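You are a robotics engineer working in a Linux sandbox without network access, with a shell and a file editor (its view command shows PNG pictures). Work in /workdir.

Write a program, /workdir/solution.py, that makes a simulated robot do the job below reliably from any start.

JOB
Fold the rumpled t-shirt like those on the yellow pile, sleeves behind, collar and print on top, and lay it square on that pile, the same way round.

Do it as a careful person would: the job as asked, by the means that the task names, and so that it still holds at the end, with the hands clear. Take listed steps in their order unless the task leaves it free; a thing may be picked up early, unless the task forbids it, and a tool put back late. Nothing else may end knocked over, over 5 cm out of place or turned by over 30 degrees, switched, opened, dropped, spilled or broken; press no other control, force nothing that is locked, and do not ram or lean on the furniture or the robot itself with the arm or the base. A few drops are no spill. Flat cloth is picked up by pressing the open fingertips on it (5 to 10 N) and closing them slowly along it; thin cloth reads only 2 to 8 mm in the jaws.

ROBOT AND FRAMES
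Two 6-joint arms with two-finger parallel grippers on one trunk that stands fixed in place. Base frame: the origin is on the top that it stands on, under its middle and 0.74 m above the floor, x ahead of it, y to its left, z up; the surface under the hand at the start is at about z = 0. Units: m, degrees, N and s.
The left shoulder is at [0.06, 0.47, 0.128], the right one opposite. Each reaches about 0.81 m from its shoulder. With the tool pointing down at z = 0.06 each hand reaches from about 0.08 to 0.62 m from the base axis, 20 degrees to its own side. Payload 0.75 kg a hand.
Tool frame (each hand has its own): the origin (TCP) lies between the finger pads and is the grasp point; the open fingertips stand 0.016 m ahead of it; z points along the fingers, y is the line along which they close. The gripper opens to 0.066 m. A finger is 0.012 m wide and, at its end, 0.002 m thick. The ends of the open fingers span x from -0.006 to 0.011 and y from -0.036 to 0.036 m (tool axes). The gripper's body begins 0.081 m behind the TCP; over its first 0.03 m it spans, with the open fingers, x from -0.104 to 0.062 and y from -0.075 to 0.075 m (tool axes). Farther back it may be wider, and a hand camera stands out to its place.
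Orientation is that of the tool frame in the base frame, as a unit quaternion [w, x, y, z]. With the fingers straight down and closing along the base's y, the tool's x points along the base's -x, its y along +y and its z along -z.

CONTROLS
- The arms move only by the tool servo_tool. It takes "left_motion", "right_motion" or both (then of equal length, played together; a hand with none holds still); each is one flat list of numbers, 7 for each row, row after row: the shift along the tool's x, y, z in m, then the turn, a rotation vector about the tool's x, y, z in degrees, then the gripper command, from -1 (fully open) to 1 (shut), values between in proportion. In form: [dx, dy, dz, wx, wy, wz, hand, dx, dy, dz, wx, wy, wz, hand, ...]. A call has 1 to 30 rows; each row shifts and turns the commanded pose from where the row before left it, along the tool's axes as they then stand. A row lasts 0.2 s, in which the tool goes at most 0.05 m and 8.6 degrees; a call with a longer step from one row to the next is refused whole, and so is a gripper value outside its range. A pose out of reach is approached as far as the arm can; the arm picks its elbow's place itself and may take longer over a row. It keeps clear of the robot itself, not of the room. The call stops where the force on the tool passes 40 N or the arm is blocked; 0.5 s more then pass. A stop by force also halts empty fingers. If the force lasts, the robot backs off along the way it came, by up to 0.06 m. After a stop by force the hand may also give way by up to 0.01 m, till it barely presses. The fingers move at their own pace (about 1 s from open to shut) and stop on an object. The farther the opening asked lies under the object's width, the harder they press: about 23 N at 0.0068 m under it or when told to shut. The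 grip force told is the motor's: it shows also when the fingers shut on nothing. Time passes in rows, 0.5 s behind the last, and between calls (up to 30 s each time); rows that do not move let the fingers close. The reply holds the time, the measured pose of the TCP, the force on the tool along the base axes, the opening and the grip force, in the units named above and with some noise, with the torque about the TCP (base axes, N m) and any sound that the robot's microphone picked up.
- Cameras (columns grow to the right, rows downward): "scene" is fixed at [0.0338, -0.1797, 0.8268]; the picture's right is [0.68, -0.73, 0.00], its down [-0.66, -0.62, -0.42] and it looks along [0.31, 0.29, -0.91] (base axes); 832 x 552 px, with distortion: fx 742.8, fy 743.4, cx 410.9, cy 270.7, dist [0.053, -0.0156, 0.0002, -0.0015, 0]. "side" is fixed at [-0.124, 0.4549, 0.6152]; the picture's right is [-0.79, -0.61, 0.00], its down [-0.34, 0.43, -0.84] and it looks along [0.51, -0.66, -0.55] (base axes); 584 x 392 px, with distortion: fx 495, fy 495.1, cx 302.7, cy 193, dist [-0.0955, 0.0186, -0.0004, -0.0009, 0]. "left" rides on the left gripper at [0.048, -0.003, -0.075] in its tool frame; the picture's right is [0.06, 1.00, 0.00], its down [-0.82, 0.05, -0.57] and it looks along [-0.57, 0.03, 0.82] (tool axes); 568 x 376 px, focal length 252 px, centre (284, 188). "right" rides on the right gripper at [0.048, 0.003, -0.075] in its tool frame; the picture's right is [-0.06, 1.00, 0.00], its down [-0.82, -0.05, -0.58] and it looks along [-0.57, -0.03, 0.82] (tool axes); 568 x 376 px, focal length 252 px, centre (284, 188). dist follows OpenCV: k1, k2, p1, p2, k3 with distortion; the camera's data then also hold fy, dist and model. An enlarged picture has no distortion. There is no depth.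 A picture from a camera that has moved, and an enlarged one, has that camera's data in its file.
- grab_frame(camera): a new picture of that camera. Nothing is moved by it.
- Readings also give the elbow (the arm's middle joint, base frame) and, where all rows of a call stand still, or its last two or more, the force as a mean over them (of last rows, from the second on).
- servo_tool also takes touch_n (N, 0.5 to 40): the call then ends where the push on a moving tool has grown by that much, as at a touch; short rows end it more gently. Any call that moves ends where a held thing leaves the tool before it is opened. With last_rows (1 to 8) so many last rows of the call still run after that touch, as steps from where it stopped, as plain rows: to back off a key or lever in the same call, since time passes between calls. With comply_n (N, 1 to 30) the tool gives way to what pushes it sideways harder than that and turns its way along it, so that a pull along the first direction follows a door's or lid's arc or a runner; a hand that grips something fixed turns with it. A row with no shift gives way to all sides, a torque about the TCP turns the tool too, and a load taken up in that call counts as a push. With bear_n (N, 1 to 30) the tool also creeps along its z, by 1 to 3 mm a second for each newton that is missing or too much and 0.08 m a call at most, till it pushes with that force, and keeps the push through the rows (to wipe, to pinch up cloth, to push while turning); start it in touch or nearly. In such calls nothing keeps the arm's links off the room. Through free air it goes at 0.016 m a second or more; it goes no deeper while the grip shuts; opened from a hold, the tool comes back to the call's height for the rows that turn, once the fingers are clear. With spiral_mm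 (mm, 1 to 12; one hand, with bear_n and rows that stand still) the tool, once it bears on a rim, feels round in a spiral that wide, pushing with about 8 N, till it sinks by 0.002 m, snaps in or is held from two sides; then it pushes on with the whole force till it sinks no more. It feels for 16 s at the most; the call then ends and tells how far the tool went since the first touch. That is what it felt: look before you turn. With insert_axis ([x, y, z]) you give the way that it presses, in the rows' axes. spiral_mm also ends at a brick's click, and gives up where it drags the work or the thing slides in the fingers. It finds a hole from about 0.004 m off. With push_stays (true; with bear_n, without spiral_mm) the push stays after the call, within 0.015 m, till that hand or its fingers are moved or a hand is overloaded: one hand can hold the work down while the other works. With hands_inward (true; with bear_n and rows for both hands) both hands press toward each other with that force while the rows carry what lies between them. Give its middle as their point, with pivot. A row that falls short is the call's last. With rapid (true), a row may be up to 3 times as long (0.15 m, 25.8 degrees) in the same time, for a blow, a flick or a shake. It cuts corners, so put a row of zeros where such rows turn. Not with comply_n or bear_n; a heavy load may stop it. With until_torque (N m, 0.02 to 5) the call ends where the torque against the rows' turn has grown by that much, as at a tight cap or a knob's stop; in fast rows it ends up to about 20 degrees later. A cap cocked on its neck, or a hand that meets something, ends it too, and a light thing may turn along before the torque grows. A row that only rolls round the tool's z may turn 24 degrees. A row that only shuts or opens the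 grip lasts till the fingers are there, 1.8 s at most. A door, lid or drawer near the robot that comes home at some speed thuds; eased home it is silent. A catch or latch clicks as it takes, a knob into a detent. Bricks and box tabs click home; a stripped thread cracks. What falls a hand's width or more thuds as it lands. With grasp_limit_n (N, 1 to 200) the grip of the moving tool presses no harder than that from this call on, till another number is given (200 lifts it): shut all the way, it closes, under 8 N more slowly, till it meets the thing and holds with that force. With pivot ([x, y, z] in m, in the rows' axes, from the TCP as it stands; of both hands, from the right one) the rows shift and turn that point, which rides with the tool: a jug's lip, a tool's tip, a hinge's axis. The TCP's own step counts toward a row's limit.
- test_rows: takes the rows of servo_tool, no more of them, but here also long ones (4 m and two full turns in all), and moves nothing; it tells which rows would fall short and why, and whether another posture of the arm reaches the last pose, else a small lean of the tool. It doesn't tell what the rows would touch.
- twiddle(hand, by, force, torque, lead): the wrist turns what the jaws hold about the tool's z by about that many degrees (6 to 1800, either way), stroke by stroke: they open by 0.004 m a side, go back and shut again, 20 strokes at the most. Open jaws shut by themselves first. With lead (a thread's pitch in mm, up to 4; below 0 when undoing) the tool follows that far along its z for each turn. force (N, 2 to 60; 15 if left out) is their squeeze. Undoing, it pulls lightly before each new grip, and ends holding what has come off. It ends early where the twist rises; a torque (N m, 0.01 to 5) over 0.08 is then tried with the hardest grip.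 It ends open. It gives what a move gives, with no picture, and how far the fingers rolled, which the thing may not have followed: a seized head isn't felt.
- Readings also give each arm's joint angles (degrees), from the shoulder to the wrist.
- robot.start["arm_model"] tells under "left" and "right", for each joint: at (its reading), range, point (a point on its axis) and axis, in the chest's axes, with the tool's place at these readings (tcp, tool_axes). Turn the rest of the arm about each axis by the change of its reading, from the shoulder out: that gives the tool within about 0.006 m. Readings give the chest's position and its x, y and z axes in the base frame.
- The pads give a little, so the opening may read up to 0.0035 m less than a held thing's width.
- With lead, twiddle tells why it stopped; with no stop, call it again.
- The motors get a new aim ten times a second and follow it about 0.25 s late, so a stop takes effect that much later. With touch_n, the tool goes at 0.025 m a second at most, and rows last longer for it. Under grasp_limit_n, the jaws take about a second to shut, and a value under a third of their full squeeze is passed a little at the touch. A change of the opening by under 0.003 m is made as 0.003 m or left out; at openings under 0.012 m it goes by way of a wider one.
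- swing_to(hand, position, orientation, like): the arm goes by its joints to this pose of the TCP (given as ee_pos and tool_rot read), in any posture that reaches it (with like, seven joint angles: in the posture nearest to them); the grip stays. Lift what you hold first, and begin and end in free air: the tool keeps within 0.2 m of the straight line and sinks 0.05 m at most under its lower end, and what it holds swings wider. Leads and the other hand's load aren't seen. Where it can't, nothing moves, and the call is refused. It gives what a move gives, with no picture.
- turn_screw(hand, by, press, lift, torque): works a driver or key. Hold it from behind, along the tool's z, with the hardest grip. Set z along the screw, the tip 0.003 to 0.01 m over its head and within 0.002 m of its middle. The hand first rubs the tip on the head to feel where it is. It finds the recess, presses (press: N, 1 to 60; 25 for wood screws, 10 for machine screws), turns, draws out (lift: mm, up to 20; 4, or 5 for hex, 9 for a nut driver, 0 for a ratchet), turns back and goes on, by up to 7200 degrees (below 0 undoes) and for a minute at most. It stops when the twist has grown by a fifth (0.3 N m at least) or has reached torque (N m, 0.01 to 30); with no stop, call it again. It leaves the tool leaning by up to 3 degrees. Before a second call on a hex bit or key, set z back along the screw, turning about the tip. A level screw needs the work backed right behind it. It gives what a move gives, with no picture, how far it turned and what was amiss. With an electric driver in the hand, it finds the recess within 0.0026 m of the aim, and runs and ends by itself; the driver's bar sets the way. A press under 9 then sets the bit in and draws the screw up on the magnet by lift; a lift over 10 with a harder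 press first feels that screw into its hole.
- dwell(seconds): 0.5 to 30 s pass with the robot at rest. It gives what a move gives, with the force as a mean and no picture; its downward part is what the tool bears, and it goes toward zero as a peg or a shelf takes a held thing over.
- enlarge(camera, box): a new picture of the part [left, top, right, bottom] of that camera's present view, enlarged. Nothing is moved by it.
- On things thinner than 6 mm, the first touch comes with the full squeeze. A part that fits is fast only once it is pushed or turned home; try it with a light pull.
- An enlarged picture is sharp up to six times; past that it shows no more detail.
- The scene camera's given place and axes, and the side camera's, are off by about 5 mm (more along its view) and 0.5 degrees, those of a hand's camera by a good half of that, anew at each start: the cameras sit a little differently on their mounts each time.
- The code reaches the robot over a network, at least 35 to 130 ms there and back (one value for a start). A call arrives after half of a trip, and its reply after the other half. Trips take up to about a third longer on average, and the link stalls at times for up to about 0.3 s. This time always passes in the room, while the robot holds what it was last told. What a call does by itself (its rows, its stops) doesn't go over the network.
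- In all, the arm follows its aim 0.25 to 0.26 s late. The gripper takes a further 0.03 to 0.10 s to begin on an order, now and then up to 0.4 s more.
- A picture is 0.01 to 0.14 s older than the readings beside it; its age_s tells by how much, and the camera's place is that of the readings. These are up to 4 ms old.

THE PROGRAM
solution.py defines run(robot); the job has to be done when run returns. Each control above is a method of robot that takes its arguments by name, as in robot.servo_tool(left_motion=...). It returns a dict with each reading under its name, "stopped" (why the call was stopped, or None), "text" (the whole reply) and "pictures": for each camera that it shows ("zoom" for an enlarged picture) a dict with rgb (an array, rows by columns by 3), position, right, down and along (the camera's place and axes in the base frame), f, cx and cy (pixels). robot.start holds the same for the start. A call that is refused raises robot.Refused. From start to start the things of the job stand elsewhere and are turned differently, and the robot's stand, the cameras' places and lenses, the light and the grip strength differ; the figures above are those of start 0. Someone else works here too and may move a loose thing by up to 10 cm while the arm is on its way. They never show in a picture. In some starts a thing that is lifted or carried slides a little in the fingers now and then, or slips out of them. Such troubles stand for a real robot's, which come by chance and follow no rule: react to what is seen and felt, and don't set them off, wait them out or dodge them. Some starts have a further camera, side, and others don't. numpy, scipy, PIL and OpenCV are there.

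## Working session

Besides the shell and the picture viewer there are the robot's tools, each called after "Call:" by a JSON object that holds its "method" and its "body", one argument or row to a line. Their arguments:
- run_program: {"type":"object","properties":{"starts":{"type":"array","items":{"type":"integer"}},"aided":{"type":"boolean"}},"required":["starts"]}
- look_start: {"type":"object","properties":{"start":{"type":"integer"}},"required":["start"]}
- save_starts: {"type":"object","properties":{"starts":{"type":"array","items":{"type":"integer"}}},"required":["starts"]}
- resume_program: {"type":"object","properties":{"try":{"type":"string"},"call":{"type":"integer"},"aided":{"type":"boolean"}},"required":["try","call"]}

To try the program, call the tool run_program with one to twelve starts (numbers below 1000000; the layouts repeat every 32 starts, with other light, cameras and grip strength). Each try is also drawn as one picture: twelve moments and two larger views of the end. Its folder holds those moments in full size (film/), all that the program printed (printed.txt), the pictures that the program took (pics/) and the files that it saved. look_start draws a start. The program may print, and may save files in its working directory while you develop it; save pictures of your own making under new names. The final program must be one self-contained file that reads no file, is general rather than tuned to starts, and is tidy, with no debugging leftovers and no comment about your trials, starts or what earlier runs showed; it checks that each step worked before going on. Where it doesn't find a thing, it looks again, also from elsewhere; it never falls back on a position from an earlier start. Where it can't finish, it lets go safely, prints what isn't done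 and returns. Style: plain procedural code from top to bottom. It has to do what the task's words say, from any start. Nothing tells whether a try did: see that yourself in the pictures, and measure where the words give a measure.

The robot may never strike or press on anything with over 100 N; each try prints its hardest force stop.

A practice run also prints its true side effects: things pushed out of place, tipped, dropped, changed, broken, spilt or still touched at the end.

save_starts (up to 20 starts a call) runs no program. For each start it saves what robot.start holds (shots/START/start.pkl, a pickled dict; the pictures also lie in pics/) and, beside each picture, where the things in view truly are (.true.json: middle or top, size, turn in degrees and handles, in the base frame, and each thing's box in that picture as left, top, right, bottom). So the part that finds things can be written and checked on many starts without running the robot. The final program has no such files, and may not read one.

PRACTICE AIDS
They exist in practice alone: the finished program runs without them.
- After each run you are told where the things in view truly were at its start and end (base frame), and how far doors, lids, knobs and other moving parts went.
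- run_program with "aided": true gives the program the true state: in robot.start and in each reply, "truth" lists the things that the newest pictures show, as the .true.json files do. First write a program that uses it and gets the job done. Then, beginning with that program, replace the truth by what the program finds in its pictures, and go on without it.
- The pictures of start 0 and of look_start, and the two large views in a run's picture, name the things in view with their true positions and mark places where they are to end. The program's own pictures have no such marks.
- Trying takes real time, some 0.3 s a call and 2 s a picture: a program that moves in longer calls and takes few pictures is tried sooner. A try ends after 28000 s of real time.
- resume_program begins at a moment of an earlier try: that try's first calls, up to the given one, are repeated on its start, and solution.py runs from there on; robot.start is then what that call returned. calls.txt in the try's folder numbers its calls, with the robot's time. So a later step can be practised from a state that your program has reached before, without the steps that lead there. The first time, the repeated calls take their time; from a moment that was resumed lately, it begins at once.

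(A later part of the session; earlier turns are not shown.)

```bash
cd /workdir && cat src/b_pile.py src/c_spread.py
```

```text
# ---------------------------------------------------------------- the pile

def rectangle(points):
    """Middle, heading (the one nearest to x), length and width of the least box round points."""
    (x, y), _, angle = cv2.minAreaRect((1000 * points[:, :2]).astype(np.float32))
    heading = (angle + 45) % 90 - 45
    return {"middle": np.array([x, y, 0]) / 1000, "heading": heading,
            "length": np.ptp(points @ unit(heading)), "width": np.ptp(points @ unit(heading + 90))}


def view_from_above(bot, middle, level):
    """Maps the yellow, printed thing under a place with the right hand's camera."""
    move(bot, {"right": goal(at_height(middle - [0.035, 0, 0], 0.33), tool(0, 20, 180), FULL_OPENING)}, stride=0.048)
    points = grid(middle[0] - 0.22, middle[0] + 0.22, middle[1] - 0.22, middle[1] + 0.22, level)
    colours, inside = hand_view(bot, "right", points)
    dev_image(bot, "above", colours * (0.4 + 0.6 * inside[..., None]))  #D
    for mask in patches(cloth_in(colours) & inside):
        if (is_print(colours) & mask).sum() * CELL ** 2 > 0.0005:
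            cut = (ndimage.binary_dilation(mask) & ~inside).sum() * CELL
            return {"points": points, "colours": colours, "mask": mask, "cloth": points[mask] * [1, 1, 0], "cut": cut}
    return None


def find_pile(bot, guesses):
    """Looks down from the guessed places till the whole yellow pile is in view."""
    for middle in guesses:
        for _ in range(3):
            view = view_from_above(bot, middle, PILE_TOP)
            if view is None:
                break
            pile = {**rectangle(view["cloth"]), "top": PILE_TOP, "view": view}
            dev_log("pile", pile["middle"], pile["heading"], pile["length"], pile["width"], view["cut"])  #D
            if np.linalg.norm(pile["middle"] - middle) < 0.02 or view["cut"] < 0.02:
                return pile
            middle = pile["middle"]
    raise Setback("the yellow pile is not to be seen")


PILE_TOP = 0.06
# ---------------------------------------------------------------- spreading the shirt

def cuff_grip(hand, outline, index, inward):
    """Where to take the cuff at a corner of the outline: by its edge if that lies flat, else by its tip."""
    corner = outline[index]
    for way in (1, -1):
        run = outline[(index + way * np.arange(60)) % len(outline)]
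        run = run[:np.argmax(np.linalg.norm(run - corner, axis=1) > 0.062) + 1]
        along = bearing(run[-1] - run[len(run) // 5])
        across = (run - run[-1]) @ unit(along + 90)
        if len(run) > 20 and np.abs(across[len(run) // 5:]).max() < 0.003 and abs(wrap(along - inward)) > 45:
            normal = along + 90 * np.sign(wrap(inward - along))
            point = run[len(run) // 3] - 0.008 * unit(normal)
            return point, level_tool(hand, point, normal + 90 * SIDE[hand])
    point = corner + 0.012 * unit(inward)
    return point, level_tool(hand, point, inward + 90 * SIDE[hand])


def heap_grips(view):
    """Grips at the two ends of the shirt's longest extent, which are likely to be its cuffs."""
    outline = outline_of(view)
    spans = outline[:, None] - outline[None]
    length = np.linalg.norm(spans, axis=-1)
    left, right = np.unravel_index(np.argmax(length * (spans @ unit(105) > 0)), length.shape)
    across = bearing(outline[left] - outline[right])
    return {"left": cuff_grip("left", outline, left, across + 180), "right": cuff_grip("right", outline, right, across)}


def stretched(middle, direction, span, z, yaws=(0, 0)):
    """A station with the left hand toward a bearing from the middle and the right one opposite."""
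    return {hand: goal(np.array([*middle, z]) + SIDE[hand] * span / 2 * unit(direction), tool(yaw))
            for hand, yaw in zip(HANDS, yaws)}


def lifted(bot, z):
    return {hand: goal(at_height(bot["aim"][hand][0], z)) for hand in HANDS}


def lay_sideways(bot):
    """Opens the heap by its cuffs and lays it down a quarter turn on, so that the hands can swap cuffs."""
    for _ in range(5):
        view = look(bot, 0.012)
        if pinch(bot, view, heap_grips(view), 0.05, clearance=0.06):
            break
    else:
        raise Setback("the cuffs could not be pinched")
    turning = [stretched((0.33, 0.05), 110, 0.3, 0.26, (15, 25)),
               stretched((0.34, 0.04), 120, CUFF_SPAN, 0.31, (20, 30)),
               stretched((0.345, 0.09), 150, 0.41, 0.33, (35, 45)),
               stretched((0.345, 0.12), 165, 0.40, 0.30, (45, 50))]
    # Going back over the table at the end unrolls the collar end, which hangs ahead of the body.
    laying = [stretched((0.35, y), 180, 0.40, z, (45, 45)) for y, z in
              ((0.02, 0.20), (-0.10, 0.13), (-0.10, 0.08), (-0.06, 0.045), (0.0, 0.03), (0.02, 0.03))]
    carry(bot, lifted(bot, 0.1), *turning, *laying)
    release(bot, HANDS)


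def work_place(pile):
    """Where the shirt is to be folded: its sleeve clear of the pile, its hem in reach of both hands."""
    cuff_line = np.array([0.23, max(0.02, pile["middle"][1] + 0.385), 0.0])
    heading = bearing(np.array([0.49, 0.03, 0.0]) - cuff_line) * 0.6
    return {"hem": cuff_line + 0.305 * unit(heading), "heading": heading}


def lay_face_down(bot, direction):
    """Takes the cuffs, the left hand the one toward a bearing, and draws the shirt out toward the robot."""
    for attempt in range(5):
        view = look(bot, 0.01)
        grips = {}
        for hand in HANDS:
            outward = direction + 90 - 90 * SIDE[hand]
            point = tip(view["cloth"], outward, 0.01) - (0.008 + 0.003 * attempt) * unit(outward)
            grips[hand] = (point, level_tool(hand, point, direction / 2 - 45))
        if pinch(bot, view, grips, 0.04):
            break
    else:
        raise Setback("the cuffs could not be pinched")
    place = work_place(bot["pile"])
    turning = [stretched((0.35, 0.03), 25, 0.40, 0.26, (-35, -35)),
               stretched((0.40, 0.04), 62, 0.41, 0.345, (-15, -15))]
    carry(bot, lifted(bot, 0.1), *(turning if direction < 45 else []), stretched((0.48, 0.04), 80, CUFF_SPAN, 0.345))
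    span = np.linalg.norm(position(bot, "left") - position(bot, "right"))
    dev_rep(bot, f"span {span:.3f}")  #D
    span = CUFF_SPAN if span > CUFF_SPAN - 0.012 else span  # taut cloth holds the hands back
    laying = [stretched(on_shirt(place, up, 0)[:2], place["heading"] + 87, span, z, [place["heading"]] * 2)
              for up, z in ((-0.045, 0.345), (-0.035, 0.30), (0.025, 0.25), (0.115, 0.17), (0.23, 0.07), (0.305, 0.03))]
    carry(bot, *laying)
    release(bot, HANDS)


def edge_line(along, across, stations):
    """Slope and intercept of the edge where across is greatest, robustly, over stations of along."""
    edge = [(station, across[near].max()) for station in stations
            if (near := np.abs(along - station) < CELL).any()]
    if len(edge) < 5:
        raise Setback("the shirt has no straight edge where one should be")
    slope, intercept = stats.theilslopes([value for _, value in edge], [station for station, _ in edge],
                                         method="joint")[:2]
    return slope, intercept


def body_frame(view, heading=0.0):
    """The middle of the hem, the bearing from the collar to it and the width of the body there."""
    cloth = view["cloth"]
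    hem = tip(cloth, heading, 0.1)
    for _ in range(4):
        out, side = (cloth - hem) @ unit(heading), (cloth - hem) @ unit(heading + 90)
        slope, end = edge_line(side, out, np.arange(-0.07, 0.071, 0.01))
        stations = end - np.arange(0.02, 0.125, 0.01)
        left, right = edge_line(out, side, stations), edge_line(out, -side, stations)
        left_edge, right_edge = np.polyval(left, end - 0.04), -np.polyval(right, end - 0.04)
        hem = hem + end * unit(heading) + (left_edge + right_edge) / 2 * unit(heading + 90)
        heading += np.degrees(np.arctan((left[0] - right[0]) / 4 - slope / 2))
    return {"hem": hem, "heading": heading, "width": left_edge - right_edge}


def on_shirt(body, up, side):
    """The point so far from the hem toward the collar and so far to the left of the middle line."""
    return body["hem"] - up * unit(body["heading"]) + side * unit(body["heading"] + 90)


def shirt_coordinates(body, points):
    offsets = points - body["hem"]
    return -offsets @ unit(body["heading"]), offsets @ unit(body["heading"] + 90)


def hem_corner(view, body, sign, inset):
    """The grip on the side edge of the body just above the hem, on the left (1) or right (-1) of the middle line."""
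    up, side = shirt_coordinates(body, view["cloth"])
    corner = np.argmax(sign * side - 1.5 * up)
    edge = (sign * side)[np.abs(up - up[corner] - 0.012) < 0.004].max()
    return on_shirt(body, up[corner] + 0.012, sign * (edge - inset))


def hem_grips(view, body, inset, bite):
    """Grips across the hem near its two ends, the cameras facing each other."""
    up, side = shirt_coordinates(body, view["cloth"])
    grips = {}
    for hand in HANDS:
        across = SIDE[hand] * ((SIDE[hand] * side[up < 0.03]).max() - inset)
        point = on_shirt(body, up[np.abs(side - across) < 0.006].min() + bite, across)
        grips[hand] = (point, level_tool(hand, point, body["heading"] + 85 * SIDE[hand], 18))
    return grips


def turn_collar_out(bot):
    """The collar end falls back over the body as the shirt is laid; raises the hem like a page till it drops open."""
    for attempt in range(4):
        view = look(bot)
        body = body_frame(view)
        grips = hem_grips(view, body, 0.016, 0.004 + 0.003 * attempt)
        dev_log("body", body)  #D
        if pinch(bot, view, grips, 0.032):
            break
    else:
        raise Setback("the hem could not be pinched")
    up, side = shirt_coordinates(body, view["cloth"])
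    crease = up[np.abs(side) < 0.1].max()
    dev_log("crease", crease)  #D

    def raised(frame, pivot, radius, degrees):
        """The hem so far round a line across the shirt; near the robot the fingers lean toward it."""
        station = {}
        for hand, (point, _) in grips.items():
            spot = on_shirt(frame, pivot - radius * np.cos(np.radians(degrees)), shirt_coordinates(body, point)[1])
            spot = at_height(spot + bot["offset"][hand], max(0.028, 0.01 + radius * np.sin(np.radians(degrees))))
            yaw = frame["heading"] + 85 * SIDE[hand]
            low, high = (spot, tool(yaw, 18, yaw + 180), 0), (spot, tool(60 * SIDE[hand], 30, 180), 0)
            station[hand] = goal(*between(low, high, np.clip((degrees - 30) / 80, 0, 1))[:2])
        return station

    place = work_place(bot["pile"])
    carry(bot, *[raised(body, crease, crease - 0.012, degrees) for degrees in np.linspace(15, 113, 6)])
    carry(bot, *[raised(body, crease, crease - 0.012, degrees) for degrees in (90, 70)],
          *[raised(place, crease + lag, crease, degrees) for lag, degrees in ((0.035, 50), (0.015, 25), (0.005, 0))],
          stride=0.03)
    release(bot, HANDS, 0.022)
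```

```bash
cd /workdir && cat src/d_fold.py src/e_lay.py src/z_run.py; cat exp9.txt; cat mk.sh
```

```text
# ---------------------------------------------------------------- folding

def follow(body, old, new):
    """The body's frame moved along with the part of the outline that two maps share."""
    nearness = np.exp(-0.5 * (ndimage.distance_transform_edt(~(new["mask"] ^ ndimage.binary_erosion(new["mask"]))) / 2) ** 2)
    nearness = np.pad(nearness, 60).astype(np.float32)
    outline, best = outline_of(old) - body["hem"], (-1, None, None)
    for turn in sorted(np.arange(-20, 20.1, 1.0), key=abs):
        turned = Rotation.from_euler("z", turn, degrees=True).apply(outline) + body["hem"]
        cells = np.round((turned - new["points"][0, 0])[:, :2] / CELL).astype(int)
        corner = cells.min(0)
        stamp = np.zeros(np.ptp(cells, axis=0) + 1, np.float32)
        stamp[tuple((cells - corner).T)] = 1 / len(cells)
        _, score, _, (column, row) = cv2.minMaxLoc(cv2.matchTemplate(nearness, stamp, cv2.TM_CCORR))
        if score > best[0] + 0.01:
            best = (score, turn, CELL * np.append(np.array([row, column]) - 60 - corner, 0))
    dev_log("follow", *best)  #D
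    if best[0] < 0.3:
        raise Setback("the shirt has lost its shape")
    return {**body, "hem": body["hem"] + best[2], "heading": body["heading"] + best[1]}


def flat_shirt(bot):
    """Checks that the shirt lies flat and face down; returns the map and the body's frame."""
    view = look(bot)
    body = body_frame(view, 0)
    up, side = shirt_coordinates(body, view["cloth"])
    body["length"] = up[np.abs(side) < 0.08].max()
    dev_log("flat", body, side.min(), side.max())  #D
    return view, body


def fold_hem_corner(bot, hand, view, body, attempt):
    point = hem_corner(view, body, SIDE[hand], 0.002 + 0.003 * attempt)
    if not pinch(bot, view, {hand: (point, level_tool(hand, point, body["heading"]))}, 0.03):
        return False
    end = on_shirt(body, 0.014, SIDE[hand] * (HEM_WIDTH + 0.015 - BODY_WIDTH / 2))
    fold_over(bot, {hand: (end, tool(body["heading"], 25, body["heading"] + 90 * SIDE[hand]))})
    return True


def fold_sleeve(bot, hand, view, body, attempt):
    outward = body["heading"] + 90 * SIDE[hand]
    point = tip(view["cloth"], outward, 0.012) - (0.002 + 0.004 * attempt) * unit(outward)
    if not pinch(bot, view, {hand: (point, level_tool(hand, point, body["heading"]))}, 0.026):
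        return False
    up, side = shirt_coordinates(body, point)
    end = on_shirt(body, min(up, 0.29), SIDE[hand] * (CHEST_WIDTH + 0.015) - side)
    fold_over(bot, {hand: (end, tool(body["heading"]))}, 0.032)
    return True


HEM_WIDTH = 0.168
CHEST_WIDTH = 0.168


def fold_sides(bot, view, body):
    """Folds the sleeves and then the hem's corners in over the back."""
    for fold in (fold_hem_corner, fold_sleeve):
        for hand in HANDS:
            for attempt in range(4):
                done = fold(bot, hand, view, body, attempt)
                old, view = view, look(bot)
                body = follow(body, old, view)
                if done:
                    break
            else:
                raise Setback("a side could not be pinched")
    up, side = shirt_coordinates(body, view["cloth"])  #D
    dev_log("strip", *[[side[np.abs(up - u) < 0.005].max(), side[np.abs(up - u) < 0.005].min()] for u in (0.02, 0.1, 0.2, 0.3)], up.min(), up.max())  #D
    return view, body


def fold_in_half(bot, view, body):
    """Takes the hem in both hands, draws the shirt straight and lays the hem on the shoulders."""
    for attempt in range(4):
        up, side = shirt_coordinates(body, view["cloth"])
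        grips, across = {}, {}
        for hand in HANDS:
            across[hand] = SIDE[hand] * ((SIDE[hand] * side[up < 0.03]).max() - 0.018)
            edge = up[np.abs(side - across[hand]) < 0.008].min()
            point = on_shirt(body, edge + 0.004 + 0.003 * attempt, across[hand])
            grips[hand] = (point, level_tool(hand, point, body["heading"] - 88 * SIDE[hand], 35))
        if pinch(bot, view, grips, 0.034):
            break
        old, view = view, look(bot)
        body = follow(body, old, view)
    else:
        raise Setback("the hem could not be pinched")
    draw = np.clip(0.575 - (body["hem"] + bot["offset"]["right"])[0], 0.01, 0.06)
    carry(bot, {hand: goal(at_height(bot["aim"][hand][0] + draw * unit(body["heading"]), 0.035)) for hand in HANDS},
          stride=0.02)
    ends = {}
    for hand in HANDS:
        end = on_shirt(body, HEM_END - draw, across[hand])
        lean = {"left": 24, "right": 30}[hand]  # the left forearm stands steeper here
        ends[hand] = (end, tilt(level_tool(hand, end, body["heading"] - 88 * SIDE[hand], lean), 28, body["heading"]))
    fold_over(bot, ends, 0.035)


HEM_END = 0.38


# ---------------------------------------------------------------- laying it on the pile

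def measure_pile(bot):
    """Finds the pile again and looks closely at its two near corners."""
    pile = find_pile(bot, [bot["pile"]["middle"], *PILE_GUESSES])
    seen, corners = {}, {}
    for hand in HANDS:
        seen[hand] = (pile["middle"] - pile["length"] / 2 * unit(pile["heading"])
                      + SIDE[hand] * pile["width"] / 2 * unit(pile["heading"] + 90))
        above = at_height(seen[hand] + [0.03, -0.01 * SIDE[hand], 0], pile["top"] + 0.06)
        outward = above - SHOULDER["right"]
        above[:2] += max(0.17 - np.hypot(*outward[:2]), 0) * unit(bearing(outward))[:2]
        move(bot, {"right": goal(above + 0.05 * UP, tool(0, 15, 180))}, {"right": goal(above)})
        offset = find_offset(bot, "right", pile["view"], seen[hand], np.zeros(3))
        if offset is None:
            raise Setback("the pile's corners are not to be seen")
        corners[hand] = seen[hand] + offset
    move(bot, {"right": goal(above + 0.1 * UP)})
    edge = corners["left"] - corners["right"]
    heading = bearing(edge) - 90
    middle = (corners["left"] + corners["right"]) / 2 + PILE_LENGTH / 2 * unit(heading)
    bot["pile"] = {**pile, "middle": middle, "heading": heading, "width": np.linalg.norm(edge), "length": PILE_LENGTH}
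    dev_log("pile fine", bot["pile"], "top est", 0.385 - 0.325 * np.linalg.norm(edge) / pile["width"])  #D


def take_by_the_fold(bot):
    """Takes a deep bite at both ends of the fold, which keeps the sides folded in; returns the line between the grips."""
    for attempt in range(4):
        view = look(bot, 0.012)
        box = rectangle(view["cloth"])
        out = (view["cloth"] - box["middle"]) @ unit(box["heading"])
        side = (view["cloth"] - box["middle"]) @ unit(box["heading"] + 90)
        slope, end = edge_line(side, out, np.arange(-0.06, 0.061, 0.01))
        heading = box["heading"] - np.degrees(np.arctan(slope))
        grips = {}
        for hand in HANDS:
            across = SIDE[hand] * ((SIDE[hand] * side[np.abs(out - end + 0.025) < 0.012]).max() - INSET)
            point = (box["middle"] + (end + slope * across - DEEP) * unit(box["heading"])
                     + across * unit(box["heading"] + 90))
            grips[hand] = (point, level_tool(hand, point, heading - 90 * SIDE[hand], 32))
        dev_log("packet", box, heading)  #D
        dev_marks(bot, view, [grips[hand][0] for hand in HANDS])  #D
        if pinch(bot, view, grips, WIDE, clearance=0.055):
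            return grips["left"][0] - grips["right"][0], box["length"] - 0.013
    raise Setback("the folded shirt could not be pinched")


INSET, DEEP, WIDE = 0.028, 0.02, 0.062
AHEAD, SWAY, LAST, OPEN, SINK = 0.015, 1.4, 0.04, 0.025, 0.0
PILE_LENGTH = 0.197
FULL_REACH = 0.787


def draped(pile, span, drop, hanging, skew):
    """Where the two grips are while so much of the folded shirt still hangs over its place on the pile.

    With a skew it rises from the pile along a slanted line, which brings both grips toward the left arm.
    """
    foot = pile["middle"] + (min(hanging, drop) - drop + AHEAD + pile["length"] / 2) * unit(pile["heading"])
    line = unit(pile["heading"] + 90 + skew)
    rise = np.radians(np.interp(hanging, (0.04, 0.1, drop), (55, 72, 90)))
    upward = np.sin(rise) * UP - np.cos(rise) * unit(pile["heading"] + skew)
    sine, cosine = np.sin(np.radians(skew)), np.cos(np.radians(skew))
    middle = at_height(foot, pile["top"] + 0.005) + hanging * (SWAY * sine * line + cosine * upward)
    return {hand: middle + SIDE[hand] * span / 2 * (cosine * line - sine * upward) for hand in HANDS}


def lay_on_pile(bot):
    """Lifts the folded shirt by its fold and drapes it onto the pile from the far edge, print up."""
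    line, drop = take_by_the_fold(bot)
    pile, span = bot["pile"], np.linalg.norm(line)
    apart = bot["offset"]["left"] - bot["offset"]["right"]
    heading = bearing(line) - 90
    carry(bot, *[{hand: goal(at_height(bot["aim"][hand][0], z) - back * unit(heading)) for hand in HANDS}
                 for back, z in ((0.005, 0.07), (0.05, 0.14), (0.09, 0.19), (0.07, 0.29))], stride=0.025)
    dev_rep(bot, "hung")  #D
    dev_close(bot, "hung", dev_mid(bot) - [0, 0, 0.09], 0.15, ("side",))  #D
    last = draped(pile, span, drop, LAST, 0)["left"] + apart
    short = max(np.linalg.norm(last - SHOULDER["left"]) - FULL_REACH, 0) * 1.05 * unit(90)
    stations = []
    for hanging in (drop + 0.025, *np.linspace(drop, LAST, 6)):
        for skew in np.arange(0, 30, 0.5):
            grips = {hand: point + short for hand, point in draped(pile, span, drop, hanging, skew).items()}
            grips["left"] += apart
            reach = grips["left"] - SHOULDER["left"]
            if np.linalg.norm(reach) < FULL_REACH:
                break
        dev_log("station", grips, skew, short)  #D
        yaw = pile["heading"] + skew
        stations.append({"left": goal(grips["left"], tool(yaw - 85, 40, bearing(reach))),
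                         "right": goal(grips["right"], tool(yaw + 90, 25, yaw + 90))})
    carry(bot, stations[0], stride=0.025)
    dev_rep(bot, "over")  #D
    carry(bot, *stations[1:], stride=0.02)
    dev_rep(bot, "laid")  #D
    move(bot, {hand: goal(opening=OPEN) for hand in HANDS},
         {hand: goal(bot["aim"][hand][0] - STROKE * unit(pile["heading"]) - SINK * UP) for hand in HANDS}, stride=0.012)
    release(bot, HANDS)


STROKE = 0.02


def smooth_down(bot):
    """Strokes the fingertips over the fold toward the robot, which unrolls the ridge that the grips have left."""
    pile = bot["pile"]
    move(bot, {"left": goal(np.array([0.3, 0.0, 0.2]), tool(-60, 30, -60))})
    for side in (0.037, -0.037):
        start, end = (at_height(pile["middle"] + side * unit(pile["heading"] + 90) - back * unit(pile["heading"]),
                                pile["top"] + 0.05) for back in (0.01, pile["length"] / 2 + 0.025))
        move(bot, {"right": goal(start + 0.06 * UP, tool(pile["heading"], 10, pile["heading"] + 180), FULL_OPENING)},
             {"right": goal(start)})
        move(bot, {"right": goal(end, tool(pile["heading"], 30, pile["heading"] + 180))}, stride=0.012)
        move(bot, {"right": goal(end + [0.02, 0, 0.08])})
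PILE_GUESSES = [np.array([x, y, 0]) for x, y in ((0.29, -0.32), (0.4, -0.25), (0.3, -0.45))]


def begin(robot):
    bot = {"robot": robot, "reading": robot.start, "cameras": list(robot.start["pictures"]),
           "offset": {hand: np.zeros(3) for hand in HANDS}, "looks": {hand: 0 for hand in HANDS}}
    if "left_ee_pos" not in robot.start: bot["reading"] = robot.dwell(seconds=0.5)  #D
    bot["aim"] = {hand: (position(bot, hand), orientation(bot, hand), FULL_OPENING) for hand in HANDS}
    return bot


def work(bot):
    bot["pile"] = find_pile(bot, PILE_GUESSES)
    lay_sideways(bot)
    lay_face_down(bot, 0)
    turn_collar_out(bot)
    view, body = flat_shirt(bot)
    view, body = fold_sides(bot, view, body)
    fold_in_half(bot, view, body)
    park(bot)
    measure_pile(bot)
    lay_on_pile(bot)
    park(bot)
    view_from_above(bot, bot["pile"]["view"]["cloth"].mean(0), 0.075)
    dev_log("END", DEV["truth"])


def run(robot):
    bot = begin(robot)
    try:
        work(bot)
    except Exception as e:
        import traceback
        dev_log(traceback.format_exc())
        print(repr(e), traceback.extract_tb(e.__traceback__)[2].name)
#!/bin/bash
# mk.sh [extra files]: development build; mk.sh final: clean build
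cd /workdir/src
if [ "$1" = final ]; then cat [a-z]_*.py | grep -v '#D$' > ../solution.py
else cat [a-z]_*.py dev_hooks.py "$@" > ../solution.py; fi
cd ..; python3 -m py_compile solution.py; datecat: exp9.txt: No such file or directory
```

```bash
cd /workdir && cat src/dev_hooks.py; for f in src/exp9.txt src/exp10.txt src/exp12.txt; do echo "--- $f"; cat $f; done; cat fin.py lg.sh; cat multi.py
```

```text
# ======== development hooks
import pickle
DEV = {"n": 0, "k": 0, "truth": None}
def dev_fmt(v):
    if isinstance(v, np.ndarray): return str(np.round(v, 4).tolist())
    if isinstance(v, (float, np.floating)): return f"{v:.4f}"
    if isinstance(v, dict): return "{" + " ".join(f"{k}={dev_fmt(x)}" for k, x in v.items() if k not in ("view", "camera")) + "}"
    if isinstance(v, (list, tuple)): return "[" + " ".join(dev_fmt(x) for x in v) + "]"
    return str(v)
def dev_log(*a):
    with open("log.txt", "a") as f: print(f"#{DEV['n']}", *[dev_fmt(x) for x in a], file=f)
def dev_call(bot, reply):
    DEV["n"] += 1
    t = [t for t in reply.get("truth") or [] if t["name"] == "yellow t-shirt"]
    if t: DEV["truth"] = t[0]
    head = reply["text"].split("clock")[0].strip()
    if "left_ee_pos" in reply and (head or reply["stopped"]): dev_log("NOTE", reply["stopped"], head[:300].replace("\n", " | "))
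def dev_rep(bot, tag):
    r = bot["reading"]
    dev_log(tag, f"t={r['clock']}", *[f"{h[0]}: p={r[h+'_ee_pos']} e={dev_fmt(position(bot,h)-bot['aim'][h][0])} F={r[h+'_wrist_force']} gap={r[h+'_finger_gap']};" for h in HANDS])
def dev_pinch(bot, pts):
    r = bot["reading"]
    dev_log("pinch", f"t={r['clock']}", *[f"{h[0]}: p={r[h+'_ee_pos']} miss={dev_fmt((position(bot,h)-p)[:2])} Fz={r[h+'_wrist_force'][2]} gap={r[h+'_finger_gap']};" for h, p in pts.items()])
def dev_image(bot, tag, im):
    DEV["k"] += 1
    cv2.imwrite(f"d{DEV['k']:02d}_{DEV['n']:03d}_{tag}.png", np.ascontiguousarray(np.clip(im, 0, 255).astype(np.uint8)[::-1, ::-1, ::-1]))
def dev_draw(view, pts=()):
    im = view["colours"].copy()
    im[view["mask"] ^ ndimage.binary_erosion(view["mask"])] = (255, 0, 255)
    for p in pts:
        i, j = np.round((p[:2] - view["points"][0, 0, :2]) / CELL).astype(int)
        cv2.circle(im, (int(j), int(i)), 2, (255, 0, 0), -1)
    return im[:, 100:]
def dev_view(bot, view):
    t = DEV["truth"]
    dev_log("look", f"t={bot['reading']['clock']}", "err", bot["offset"], *(["own", t["own_corners"], "neck", t["neck"], t["lies_open"], t["top_z"]] if t else []))
    dev_image(bot, "look", dev_draw(view))
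    with open(f"state_{DEV['n']:03d}.pkl", "wb") as f:
        pickle.dump({k: ({a: b for a, b in v.items() if a != "view"} if k == "pile" else v) for k, v in bot.items() if k not in ("robot", "reading")}, f)
def dev_marks(bot, view, pts): dev_image(bot, "marks", dev_draw(view, pts))
def dev_match(bot, hand, colours, inside, mapped, best, score, shift, point, expected):
    im = colours * (0.4 + 0.6 * inside[..., None]); n = im.shape[0]
    m = mapped[best[0]:best[0] + n, best[1]:best[1] + n]
    im[m ^ ndimage.binary_erosion(m, border_value=1)] = (255, 0, 255)
    cv2.circle(im, (int(n // 2 + shift[1] / CELL), int(n // 2 + shift[0] / CELL)), 1, (255, 0, 0), -1)
    dev_log("match", hand, point[:2], "shift", shift, "total", shift + expected[:2], "score", float(score))
    dev_image(bot, "match_" + hand[0], cv2.resize(im, (240, 240), interpolation=cv2.INTER_NEAREST))

STARTS={0: [0.034, -0.18, 0.827], 1: [0.118, -0.062, 0.84], 2: [0.09, -0.075, 1.126], 3: [0.082, 0.245, 0.841], 4: [0.123, 0.183, 0.867], 5: [0.023, 0.111, 0.885], 6: [0.121, -0.018, 0.852], 7: [0.036, -0.157, 1.06], 8: [0.265, 0.063, 0.86], 9: [0.027, -0.13, 0.803], 10: [0.07, -0.081, 0.821], 11: [0.191, 0.188, 0.916], 12: [-0.026, 0.156, 0.808], 13: [0.123, -0.011, 0.881], 14: [0.07, 0.204, 0.866], 15: [0.106, 0.035, 0.858], 16: [0.05, 0.151, 0.876], 17: [0.118, 0.139, 0.867], 18: [0.091, 0.147, 0.911], 19: [0.142, -0.205, 1.075], 20: [0.078, 0.196, 0.859], 21: [0.088, 0.053, 0.837], 22: [0.054, 0.066, 1.064], 23: [0.079, -0.069, 0.842], 24: [0.094, -0.123, 1.034], 25: [0.111, 0.05, 0.882], 26: [0.006, 0.14, 0.844], 27: [0.087, -0.006, 1.071], 28: [0.046, 0.017, 0.844], 29: [-0.013, 0.004, 1.085], 30: [0.018, 0.079, 0.856], 31: [0.102, 0.166, 0.868]}
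def dev_start(bot):
    p = np.array(bot['robot'].start['pictures']['scene']['position'])
    return min(STARTS, key=lambda k: np.linalg.norm(p - STARTS[k]))

def dev_shot(bot, tag):
    cam = picture(bot, "side" if "side" in bot["cameras"] and tag != "hung" else "scene")
    p = project(cam, (position(bot, "left") + position(bot, "right")) / 2 - [0.03, 0, 0.05]).astype(int)
    r = 170 if cam["rgb"].shape[1] > 700 else 110
    im = np.pad(cam["rgb"], ((400, 400), (400, 400), (0, 0)))[p[1] + 400 - r:p[1] + 400 + r, p[0] + 400 - r:p[0] + 400 + r]
    if im.size: dev_image(bot, tag, im[::-1, ::-1])
    dev_truth(bot, tag)

def dev_elbow(step):
    for hand, (point, rotation, _) in step.items():
        w = point - WRIST_TO_TCP * rotation.apply(UP) - SHOULDER[hand]
        d = np.linalg.norm(w)
        s = np.arcsin(w[2] / d) + np.arccos(min(d / (2 * ARM_LINK), 1))
        e = SHOULDER[hand] + ARM_LINK * (np.cos(s) * unit(bearing(w)) + np.sin(s) * UP)
        if hand == "left" and e[1] > max(0.5, DEV.get("elbow", 0) + 0.005):
            DEV["elbow"] = e[1]; dev_log("ELBOW", e, point)

def dev_end(bot):
    park(bot)
    p = bot["pile"]
    view_from_above(bot, p["middle"], 0.075)
    move(bot, {"right": goal(np.array([p["middle"][0] - 0.02, p["middle"][1] + 0.2, 0.2]), tool(-90, 25, -90))})
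    cam = picture(bot, "right")
    dev_image(bot, "fromleft", cam["rgb"][:260, 100:468][::-1, ::-1])
    dev_truth(bot, "END")
    park(bot)

def dev_truth(bot, tag):
    t = DEV["truth"]
    if t: dev_log(tag, "hem", np.array(t["own_corners"][:2]), "cuffs", np.array(t["own_corners"][2:]), "neck", np.array(t["neck"]), "top", t["top_z"], "corners", np.array(t["corners"])[:, :2])
def dev_resume(bot, run):
    import glob
    d = f"/workdir/runs/{run}_start{dev_start(bot)}"
    calls = [l.split() for l in open(d + "/calls.txt") if l[0].isdigit()]
    fs = {int(f[-7:-4]): f for f in glob.glob(d + "/state_*.pkl")}
    n = min((c for c in calls if int(c[0]) in fs), key=lambda c: abs(float(c[1]) - bot["reading"]["clock"]))[0]
    bot.update(pickle.load(open(fs[int(n)], "rb")))
    dev_log("resumed", n)

def dev_close(bot, tag, point, size=0.2, names=("scene", "side")):
    for name in names:
        if name not in bot["cameras"]: continue
        cam = bot["robot"].start["pictures"].get(name) or DEV.setdefault(name, None) or picture(bot, name)
        DEV[name] = cam
        p = project(cam, np.array(point)); r = size * cam["f"] / np.linalg.norm(np.array(point) - cam["position"])
        h, w = cam["rgb"].shape[:2]
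        box = [int(max(p[0] - r, 0)), int(max(p[1] - r, 0)), int(min(p[0] + r, w)), int(min(p[1] + r, h))]
        if box[2] - box[0] < 20 or box[3] - box[1] < 20: continue
        reply = bot["robot"].enlarge(camera=name, box=box); dev_call(bot, reply)
        dev_image(bot, tag, reply["pictures"]["zoom"]["rgb"][::-1, ::-1])
    dev_truth(bot, tag)
def dev_load(bot, path):
    bot.update(pickle.load(open("/workdir/runs/" + path, "rb")))
def dev_variant():
    import os
    lines = open("/workdir/variants.txt").read().split("\n")
    open("/workdir/variants.txt", "w").write("\n".join(lines[1:]))
    globals().update(eval("dict(" + lines[0] + ")")); dev_log("VARIANT", lines[0]); print(lines[0])
def dev_mid(bot): return (position(bot, "left") + position(bot, "right")) / 2

def dev_stop(bot, reply, row):
    dev_log("STOP", reply["stopped"], re.findall(r"(?:left|right) hand[^|\n]{0,90}", reply["text"]),
            *[f"{h[0]}: p={reply[h+'_ee_pos']} aim={dev_fmt(row[h][0])} F={reply[h+'_wrist_force']} j={reply[h+'_joint angles']}" for h in row])
--- src/exp9.txt

def work(bot):
    bot["pile"] = find_pile(bot, PILE_GUESSES)
    lay_sideways(bot)
    lay_face_down(bot, 0)
    turn_collar_out(bot)
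    view, body = flat_shirt(bot)
    view, body = fold_sides(bot, view, body)
    fold_in_half(bot, view, body)
    park(bot)
    measure_pile(bot)
    lay_on_pile(bot)
    smooth_down(bot)
    dev_end(bot)
--- src/exp10.txt

def work(bot):
    dev_load(bot, "046_start6/state_027.pkl"); dev_variant()
    bot["pile"].update(middle=np.array([0.305,-0.36,0]), heading=0)
    lay_on_pile(bot)
    dev_end(bot)
--- src/exp12.txt

MODE, ZS = 1, 0.1
def work(bot):
    dev_load(bot, "046_start6/state_027.pkl"); dev_variant()
    bot["aim"] = {hand: (position(bot, hand), orientation(bot, hand), 0.03) for hand in HANDS}
    dev_rep(bot, "begin")
    bot["pile"].update(middle=np.array([0.305,-0.36,0]), heading=0)
    park(bot)
    if MODE == 1:
        R = tool(90, 80, 90)
        move(bot, {"right": goal(np.array([0.29, -0.40, 0.17]), R, 0.0)}, {"right": goal(np.array([0.285, -0.37, ZS]))})
        dev_shot(bot, "before")
        move(bot, {"right": goal(np.array([0.15, -0.37, ZS]))}, stride=0.012)
        dev_rep(bot, "swept"); dev_shot(bot, "swept")
        move(bot, {"right": goal(np.array([0.17, -0.38, 0.2]))})
    if MODE == 2:
        for y in (-0.325, -0.395):
            R = tool(0, 10, 180)
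            move(bot, {"right": goal(np.array([0.29, y, 0.17]), R)}, {"right": goal(np.array([0.285, y, ZS + 0.016]))})
            move(bot, {"right": goal(np.array([0.17, y, ZS + 0.016]), tool(0, 30, 180))}, stride=0.012)
            dev_rep(bot, "swept"); dev_shot(bot, "swept")
            move(bot, {"right": goal(np.array([0.19, y, 0.19]))})
    dev_end(bot)
#!/usr/bin/env python3
# fin.py run height [starts]: per try the looks from the flat shirt on, and the end pictures
import sys,glob,re,cv2,numpy as np
run=sys.argv[1]; H=int(sys.argv[2])
if run=='last': run=sorted(glob.glob('runs/*'))[-1].split('/')[1][:3]
ds=sorted([d for r in run.split(',') for d in glob.glob(f'runs/{r}_*')],key=lambda d:int(d.split('start')[1]))
if sys.argv[3:]: ds=[d for d in ds if d.split('start')[1] in sys.argv[3:]]
rows=[]
for d in ds:
    fs=sorted(glob.glob(d+'/d*.png'),key=lambda f:int(f.split('/')[-1][1:].split('_')[0])); looks=[f for f in fs if 'look' in f]
    ends=[f for f in fs if 'fromleft' in f]
    if ends: ends=[f for f in fs if 'above' in f][-1:]+ends
    ims=[]
    for f in (looks[3:] or looks)[-9:]+ends:
        im=cv2.imread(f)
        if 'look' in f: im=im[25:275,95:265] if ims else im[25:275,55:305]
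        if 'above' in f: im=im[30:190,30:190]
        if 'fromleft' in f: im=im[50:250,50:320]
        im=cv2.resize(im,(int(im.shape[1]*H/im.shape[0]),H),interpolation=cv2.INTER_AREA if H<im.shape[0] else cv2.INTER_CUBIC)
        cv2.putText(im,d.split('start')[1]+':'+f.split('_')[-2],(2,12),0,.45,(255,255,255),1);ims.append(im)
    if not ims: continue
    r=np.hstack(ims)
    if rows and rows[-1].shape[1]+r.shape[1]<1900: rows[-1]=np.hstack([rows[-1],r])
    else: rows.append(r)
w=max(r.shape[1] for r in rows)
cv2.imwrite('v/a.png',np.vstack([np.pad(r,((0,2),(0,w-r.shape[1]),(0,0))) for r in rows]))
#!/bin/bash
# lg.sh n regex [starts]: the logs of the last n runs
n=$1; pat=$2; shift; shift
for r in $(ls runs | cut -c1-3 | uniq | tail -$n); do for d in $(ls -d runs/${r}_* | sort -t t -k3 -n); do
if [ -n "$1" ] && ! echo " $* " | grep -q " ${d##*start} "; then continue; fi
echo "== $d"; grep STOP $d/log.txt | head -3 | cut -c1-420; sed -E 's/e=\[[^]]*\] //g' $d/log.txt | grep -v STOP | grep -E "$pat" | cut -c1-270 | head -40; done; done; date
#!/usr/bin/env python3
# multi.py run,run,.. regex height: one row per try
import sys,glob,re,cv2,numpy as np
cv2.imwrite("v/a.png",np.zeros((20,20,3),np.uint8))
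pat,H=sys.argv[2],int(sys.argv[3])
runs=sys.argv[1].split(',')
if runs[0].startswith('last'): runs=sorted({d.split('/')[1][:3] for d in glob.glob('runs/*')})[-int(runs[0][4:] or 1):]
rows=[]
for d in [d for r in runs for d in sorted(glob.glob(f'runs/{r}_*'),key=lambda d:int(d.split('start')[1]))]:
    if sys.argv[4:] and d.split('start')[1] not in sys.argv[4:]: continue
    ims=[]
    for f in sorted(glob.glob(d+'/d*.png')):
        if not re.search(pat,f.split('/')[-1]): continue
        im=cv2.imread(f)
        if re.search('look|marks',f): im=im[25:275,60:300]
        if 'above' in f: im=im[30:190,30:190]
        im=cv2.resize(im,(int(im.shape[1]*H/im.shape[0]),H),interpolation=cv2.INTER_AREA if H<im.shape[0] else cv2.INTER_CUBIC)
        cv2.putText(im,d.split('/')[1].replace('_start','/')+':'+f.split('/')[-1][4:-4],(2,12),0,.42,(255,255,255),1);ims.append(im)
    if rows and sum(i.shape[1] for i in rows[-1]+ims)>1900 or not rows: rows.append([])
    for im in ims:
        if sum(i.shape[1] for i in rows[-1])+im.shape[1]>1900: rows.append([])
        rows[-1].append(im)
rows=[np.hstack(r) for r in rows if r];w=max(r.shape[1] for r in rows)
cv2.imwrite('v/a.png',np.vstack([np.pad(r,((0,2),(0,w-r.shape[1]),(0,0))) for r in rows]))
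```

```bash
cd /workdir && ./fin.py 065 170 && ls runs | tail -12; ls runs/065_start4 runs/065_start4/pics | head -120 | tr '\n' ' '
```

```text
064_start30
064_start4
064_start6
064_start7
065_start1
065_start13
065_start2
065_start22
065_start30
065_start4
065_start6
065_start7
runs/065_start4: calls.txt d01_002_above.png d02_004_look.png d03_006_match_l.png d04_007_match_r.png d05_019_look.png d06_021_match_l.png d07_022_match_r.png d08_034_look.png d09_036_match_l.png d10_037_match_r.png d11_049_look.png d12_051_match_l.png d13_061_look.png d14_063_match_r.png d15_073_look.png d16_075_match_l.png d17_086_look.png d18_088_match_r.png d19_099_look.png d20_101_match_l.png d21_102_match_r.png d22_115_above.png d23_117_match_r.png d24_119_match_r.png d25_122_look.png d26_122_marks.png d27_124_match_l.png d28_125_match_r.png d29_132_hung.png d30_147_above.png d31_149_fromleft.png film film.png log.txt pics printed.txt solution.py state_004.pkl state_019.pkl state_034.pkl state_049.pkl state_061.pkl state_073.pkl state_086.pkl state_099.pkl state_122.pkl  runs/065_start4/pics: 000_left.json 000_left.png 000_right.json 000_right.png 000_scene.json 000_scene.png 000_side.json 000_side.png 002_right.json 002_right.png 004_scene.json 004_scene.png 006_left.json 006_left.png 007_right.json 007_right.png 022_scene.json 022_scene.png 024_left.json 024_left.png 025_right.json 025_right.png 041_scene.json 041_scene.png 043_left.json 043_left.png 044_right.json 044_right.png 059_scene.json 059_scene.png 061_left.json 061_left.png 074_scene.json 074_scene.png 076_right.json 076_right.png 089_scene.json 089_scene.png 091_left.json 091_left.png 105_scene.json 105_scene.png 107_right.json 107_right.png 120_scene.json 120_scene.png 122_left.json 122_left.png 123_right.json 123_right.png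 138_right.json 138_right.png 140_right.json 140_right.png 143_right.json 143_right.png 146_scene.json 146_scene.png 148_left.json 148_left.png 149_right.json 149_right.png 157_zoom.json 157_zoom.png 175_right.json 175_right.png 177_right.json 177_right.png 
```

View /workdir/v/a.png

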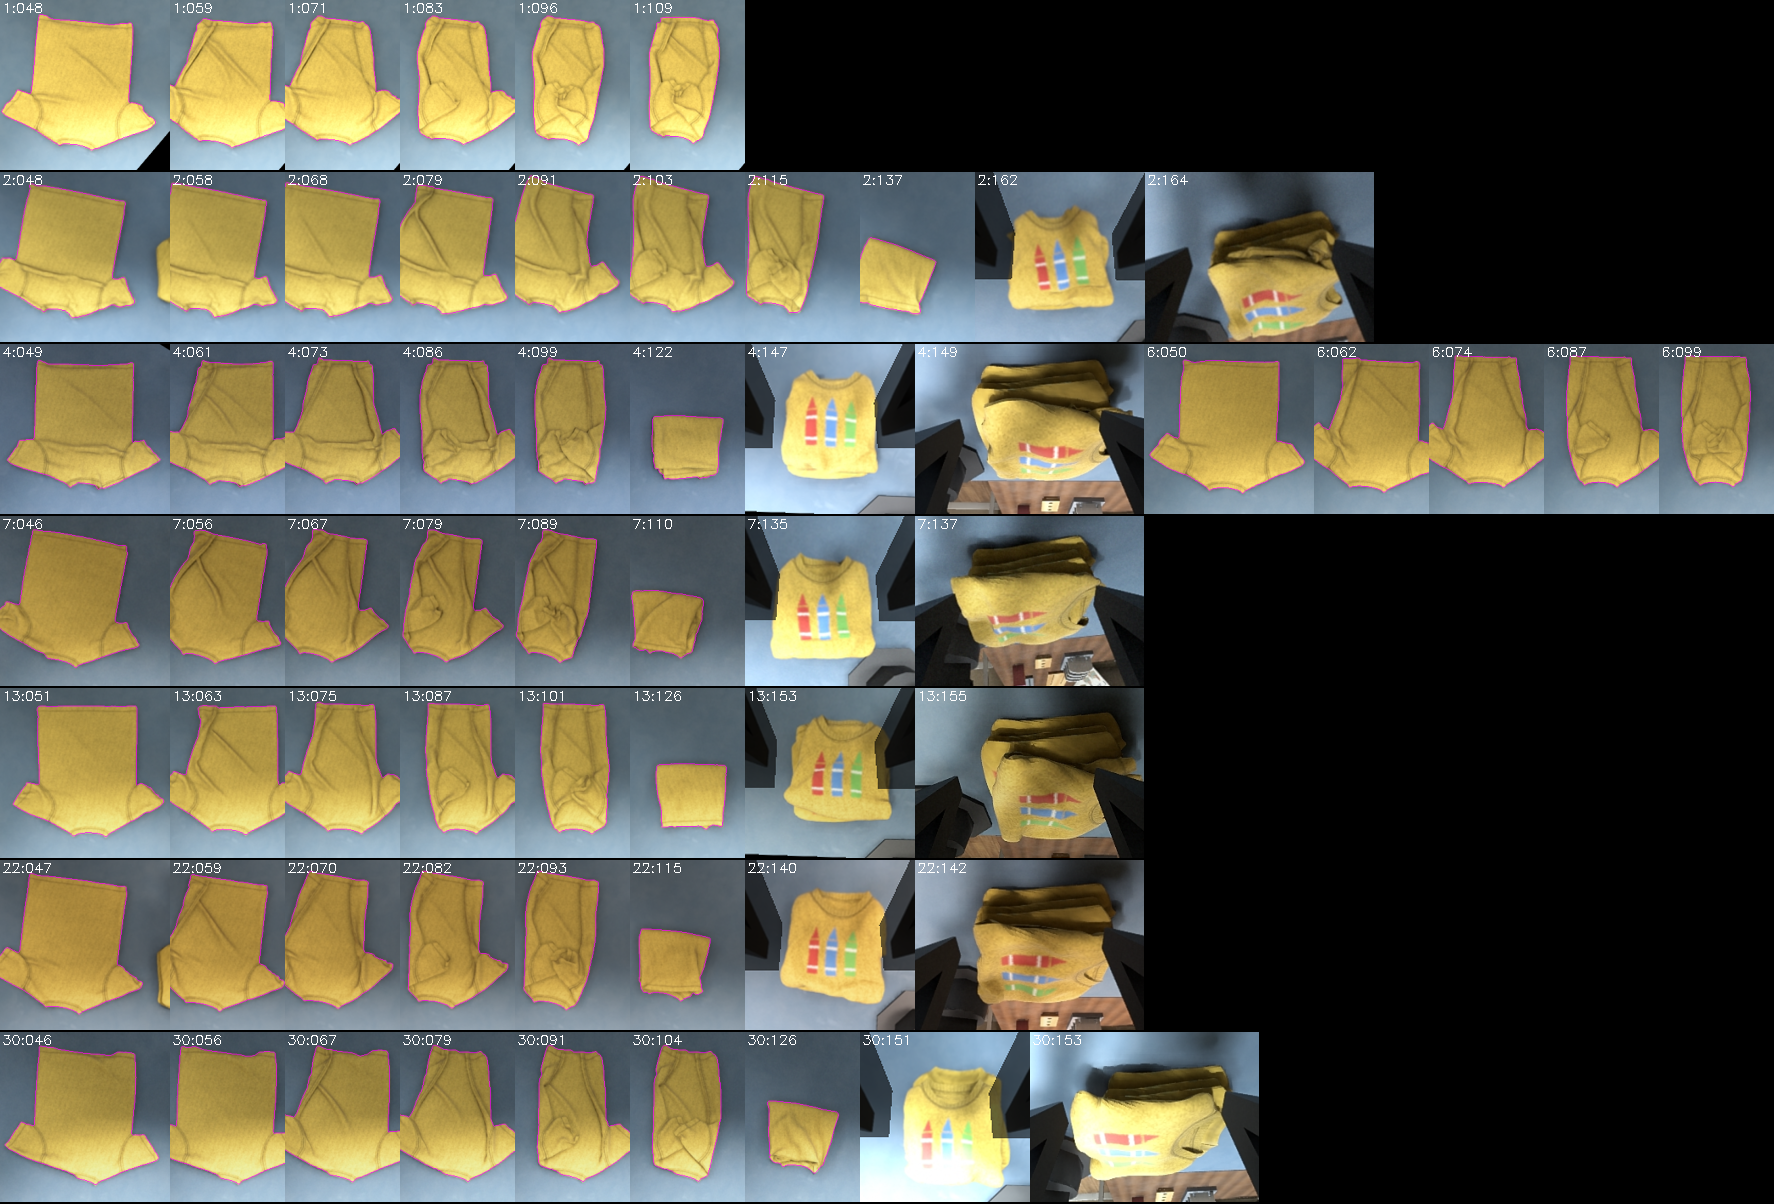

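```bash
cd /workdir && ./fin.py 064 170 && cp v/a.png v/b.png; cat shots/4/pics/*scene.true.json | python3 -c "
import json,sys
d=json.load(sys.stdin)
for t in (d if isinstance(d,list) else d.get('things',d)): print(t)
" | cut -c1-700
```

```text
{'name': 'yellow t-shirt', 'centre': [0.261, 0.073, 0.023], 'corners': [[0.184, 0.157, 0.023], [0.156, 0.057, 0.003], [0.325, -0.03, 0.005], [0.339, 0.169, 0.014]], 'top_z': 0.06, 'own_corners': [[0.343, 0.111, 0.002], [0.262, 0.153, 0.015], [0.187, 0.146, 0.011], [0.317, -0.019, 0.001]], 'lies_open': 0.24, 'neck': [0.149, 0.082, 0.015], 'box': [323, 223, 497, 404]}
{'name': 'folded white t-shirt', 'centre': [0.323, 0.507, 0.071], 'size': [0.18, 0.199, 0.02], 'yaw': -91.0, 'tilt': 0, 'foot_top_z': [0.058, 0.083], 'box': [-25, 381, 144, 559]}
{'name': 'folded white t-shirt', 'centre': [0.324, 0.504, 0.05], 'size': [0.18, 0.199, 0.02], 'yaw': -90.0, 'tilt': 0, 'foot_top_z': [0.038, 0.063], 'box': [78, 366, 155, 557]}
{'name': 'folded white t-shirt', 'centre': [0.322, 0.499, 0.03], 'size': [0.18, 0.199, 0.02], 'yaw': -89.0, 'tilt': 0, 'foot_top_z': [0.02, 0.041], 'box': [80, 365, 167, 557]}
{'name': 'folded white t-shirt', 'centre': [0.328, 0.505, 0.01], 'size': [0.18, 0.199, 0.02], 'yaw': -91.0, 'tilt': 0, 'foot_top_z': [0.0, 0.02], 'box': [107, 368, 127, 405]}
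{'name': 'folded yellow t-shirt', 'centre': [0.303, -0.315, 0.051], 'size': [0.18, 0.199, 0.02], 'yaw': -90.0, 'tilt': 0, 'foot_top_z': [0.041, 0.061], 'box': [593, 58, 784, 197]}
{'name': 'folded yellow t-shirt', 'centre': [0.303, -0.321, 0.03], 'size': [0.18, 0.199, 0.02], 'yaw': -89.0, 'tilt': 0, 'foot_top_z': [0.018, 0.043], 'box': [593, 107, 778, 201]}
{'name': 'folded yellow t-shirt', 'centre': [0.308, -0.316, 0.01], 'size': [0.18, 0.199, 0.02], 'yaw': -91.0, 'tilt': 0, 'foot_top_z': [-0.002, 0.022], 'box': [583, 75, 679, 206]}
```

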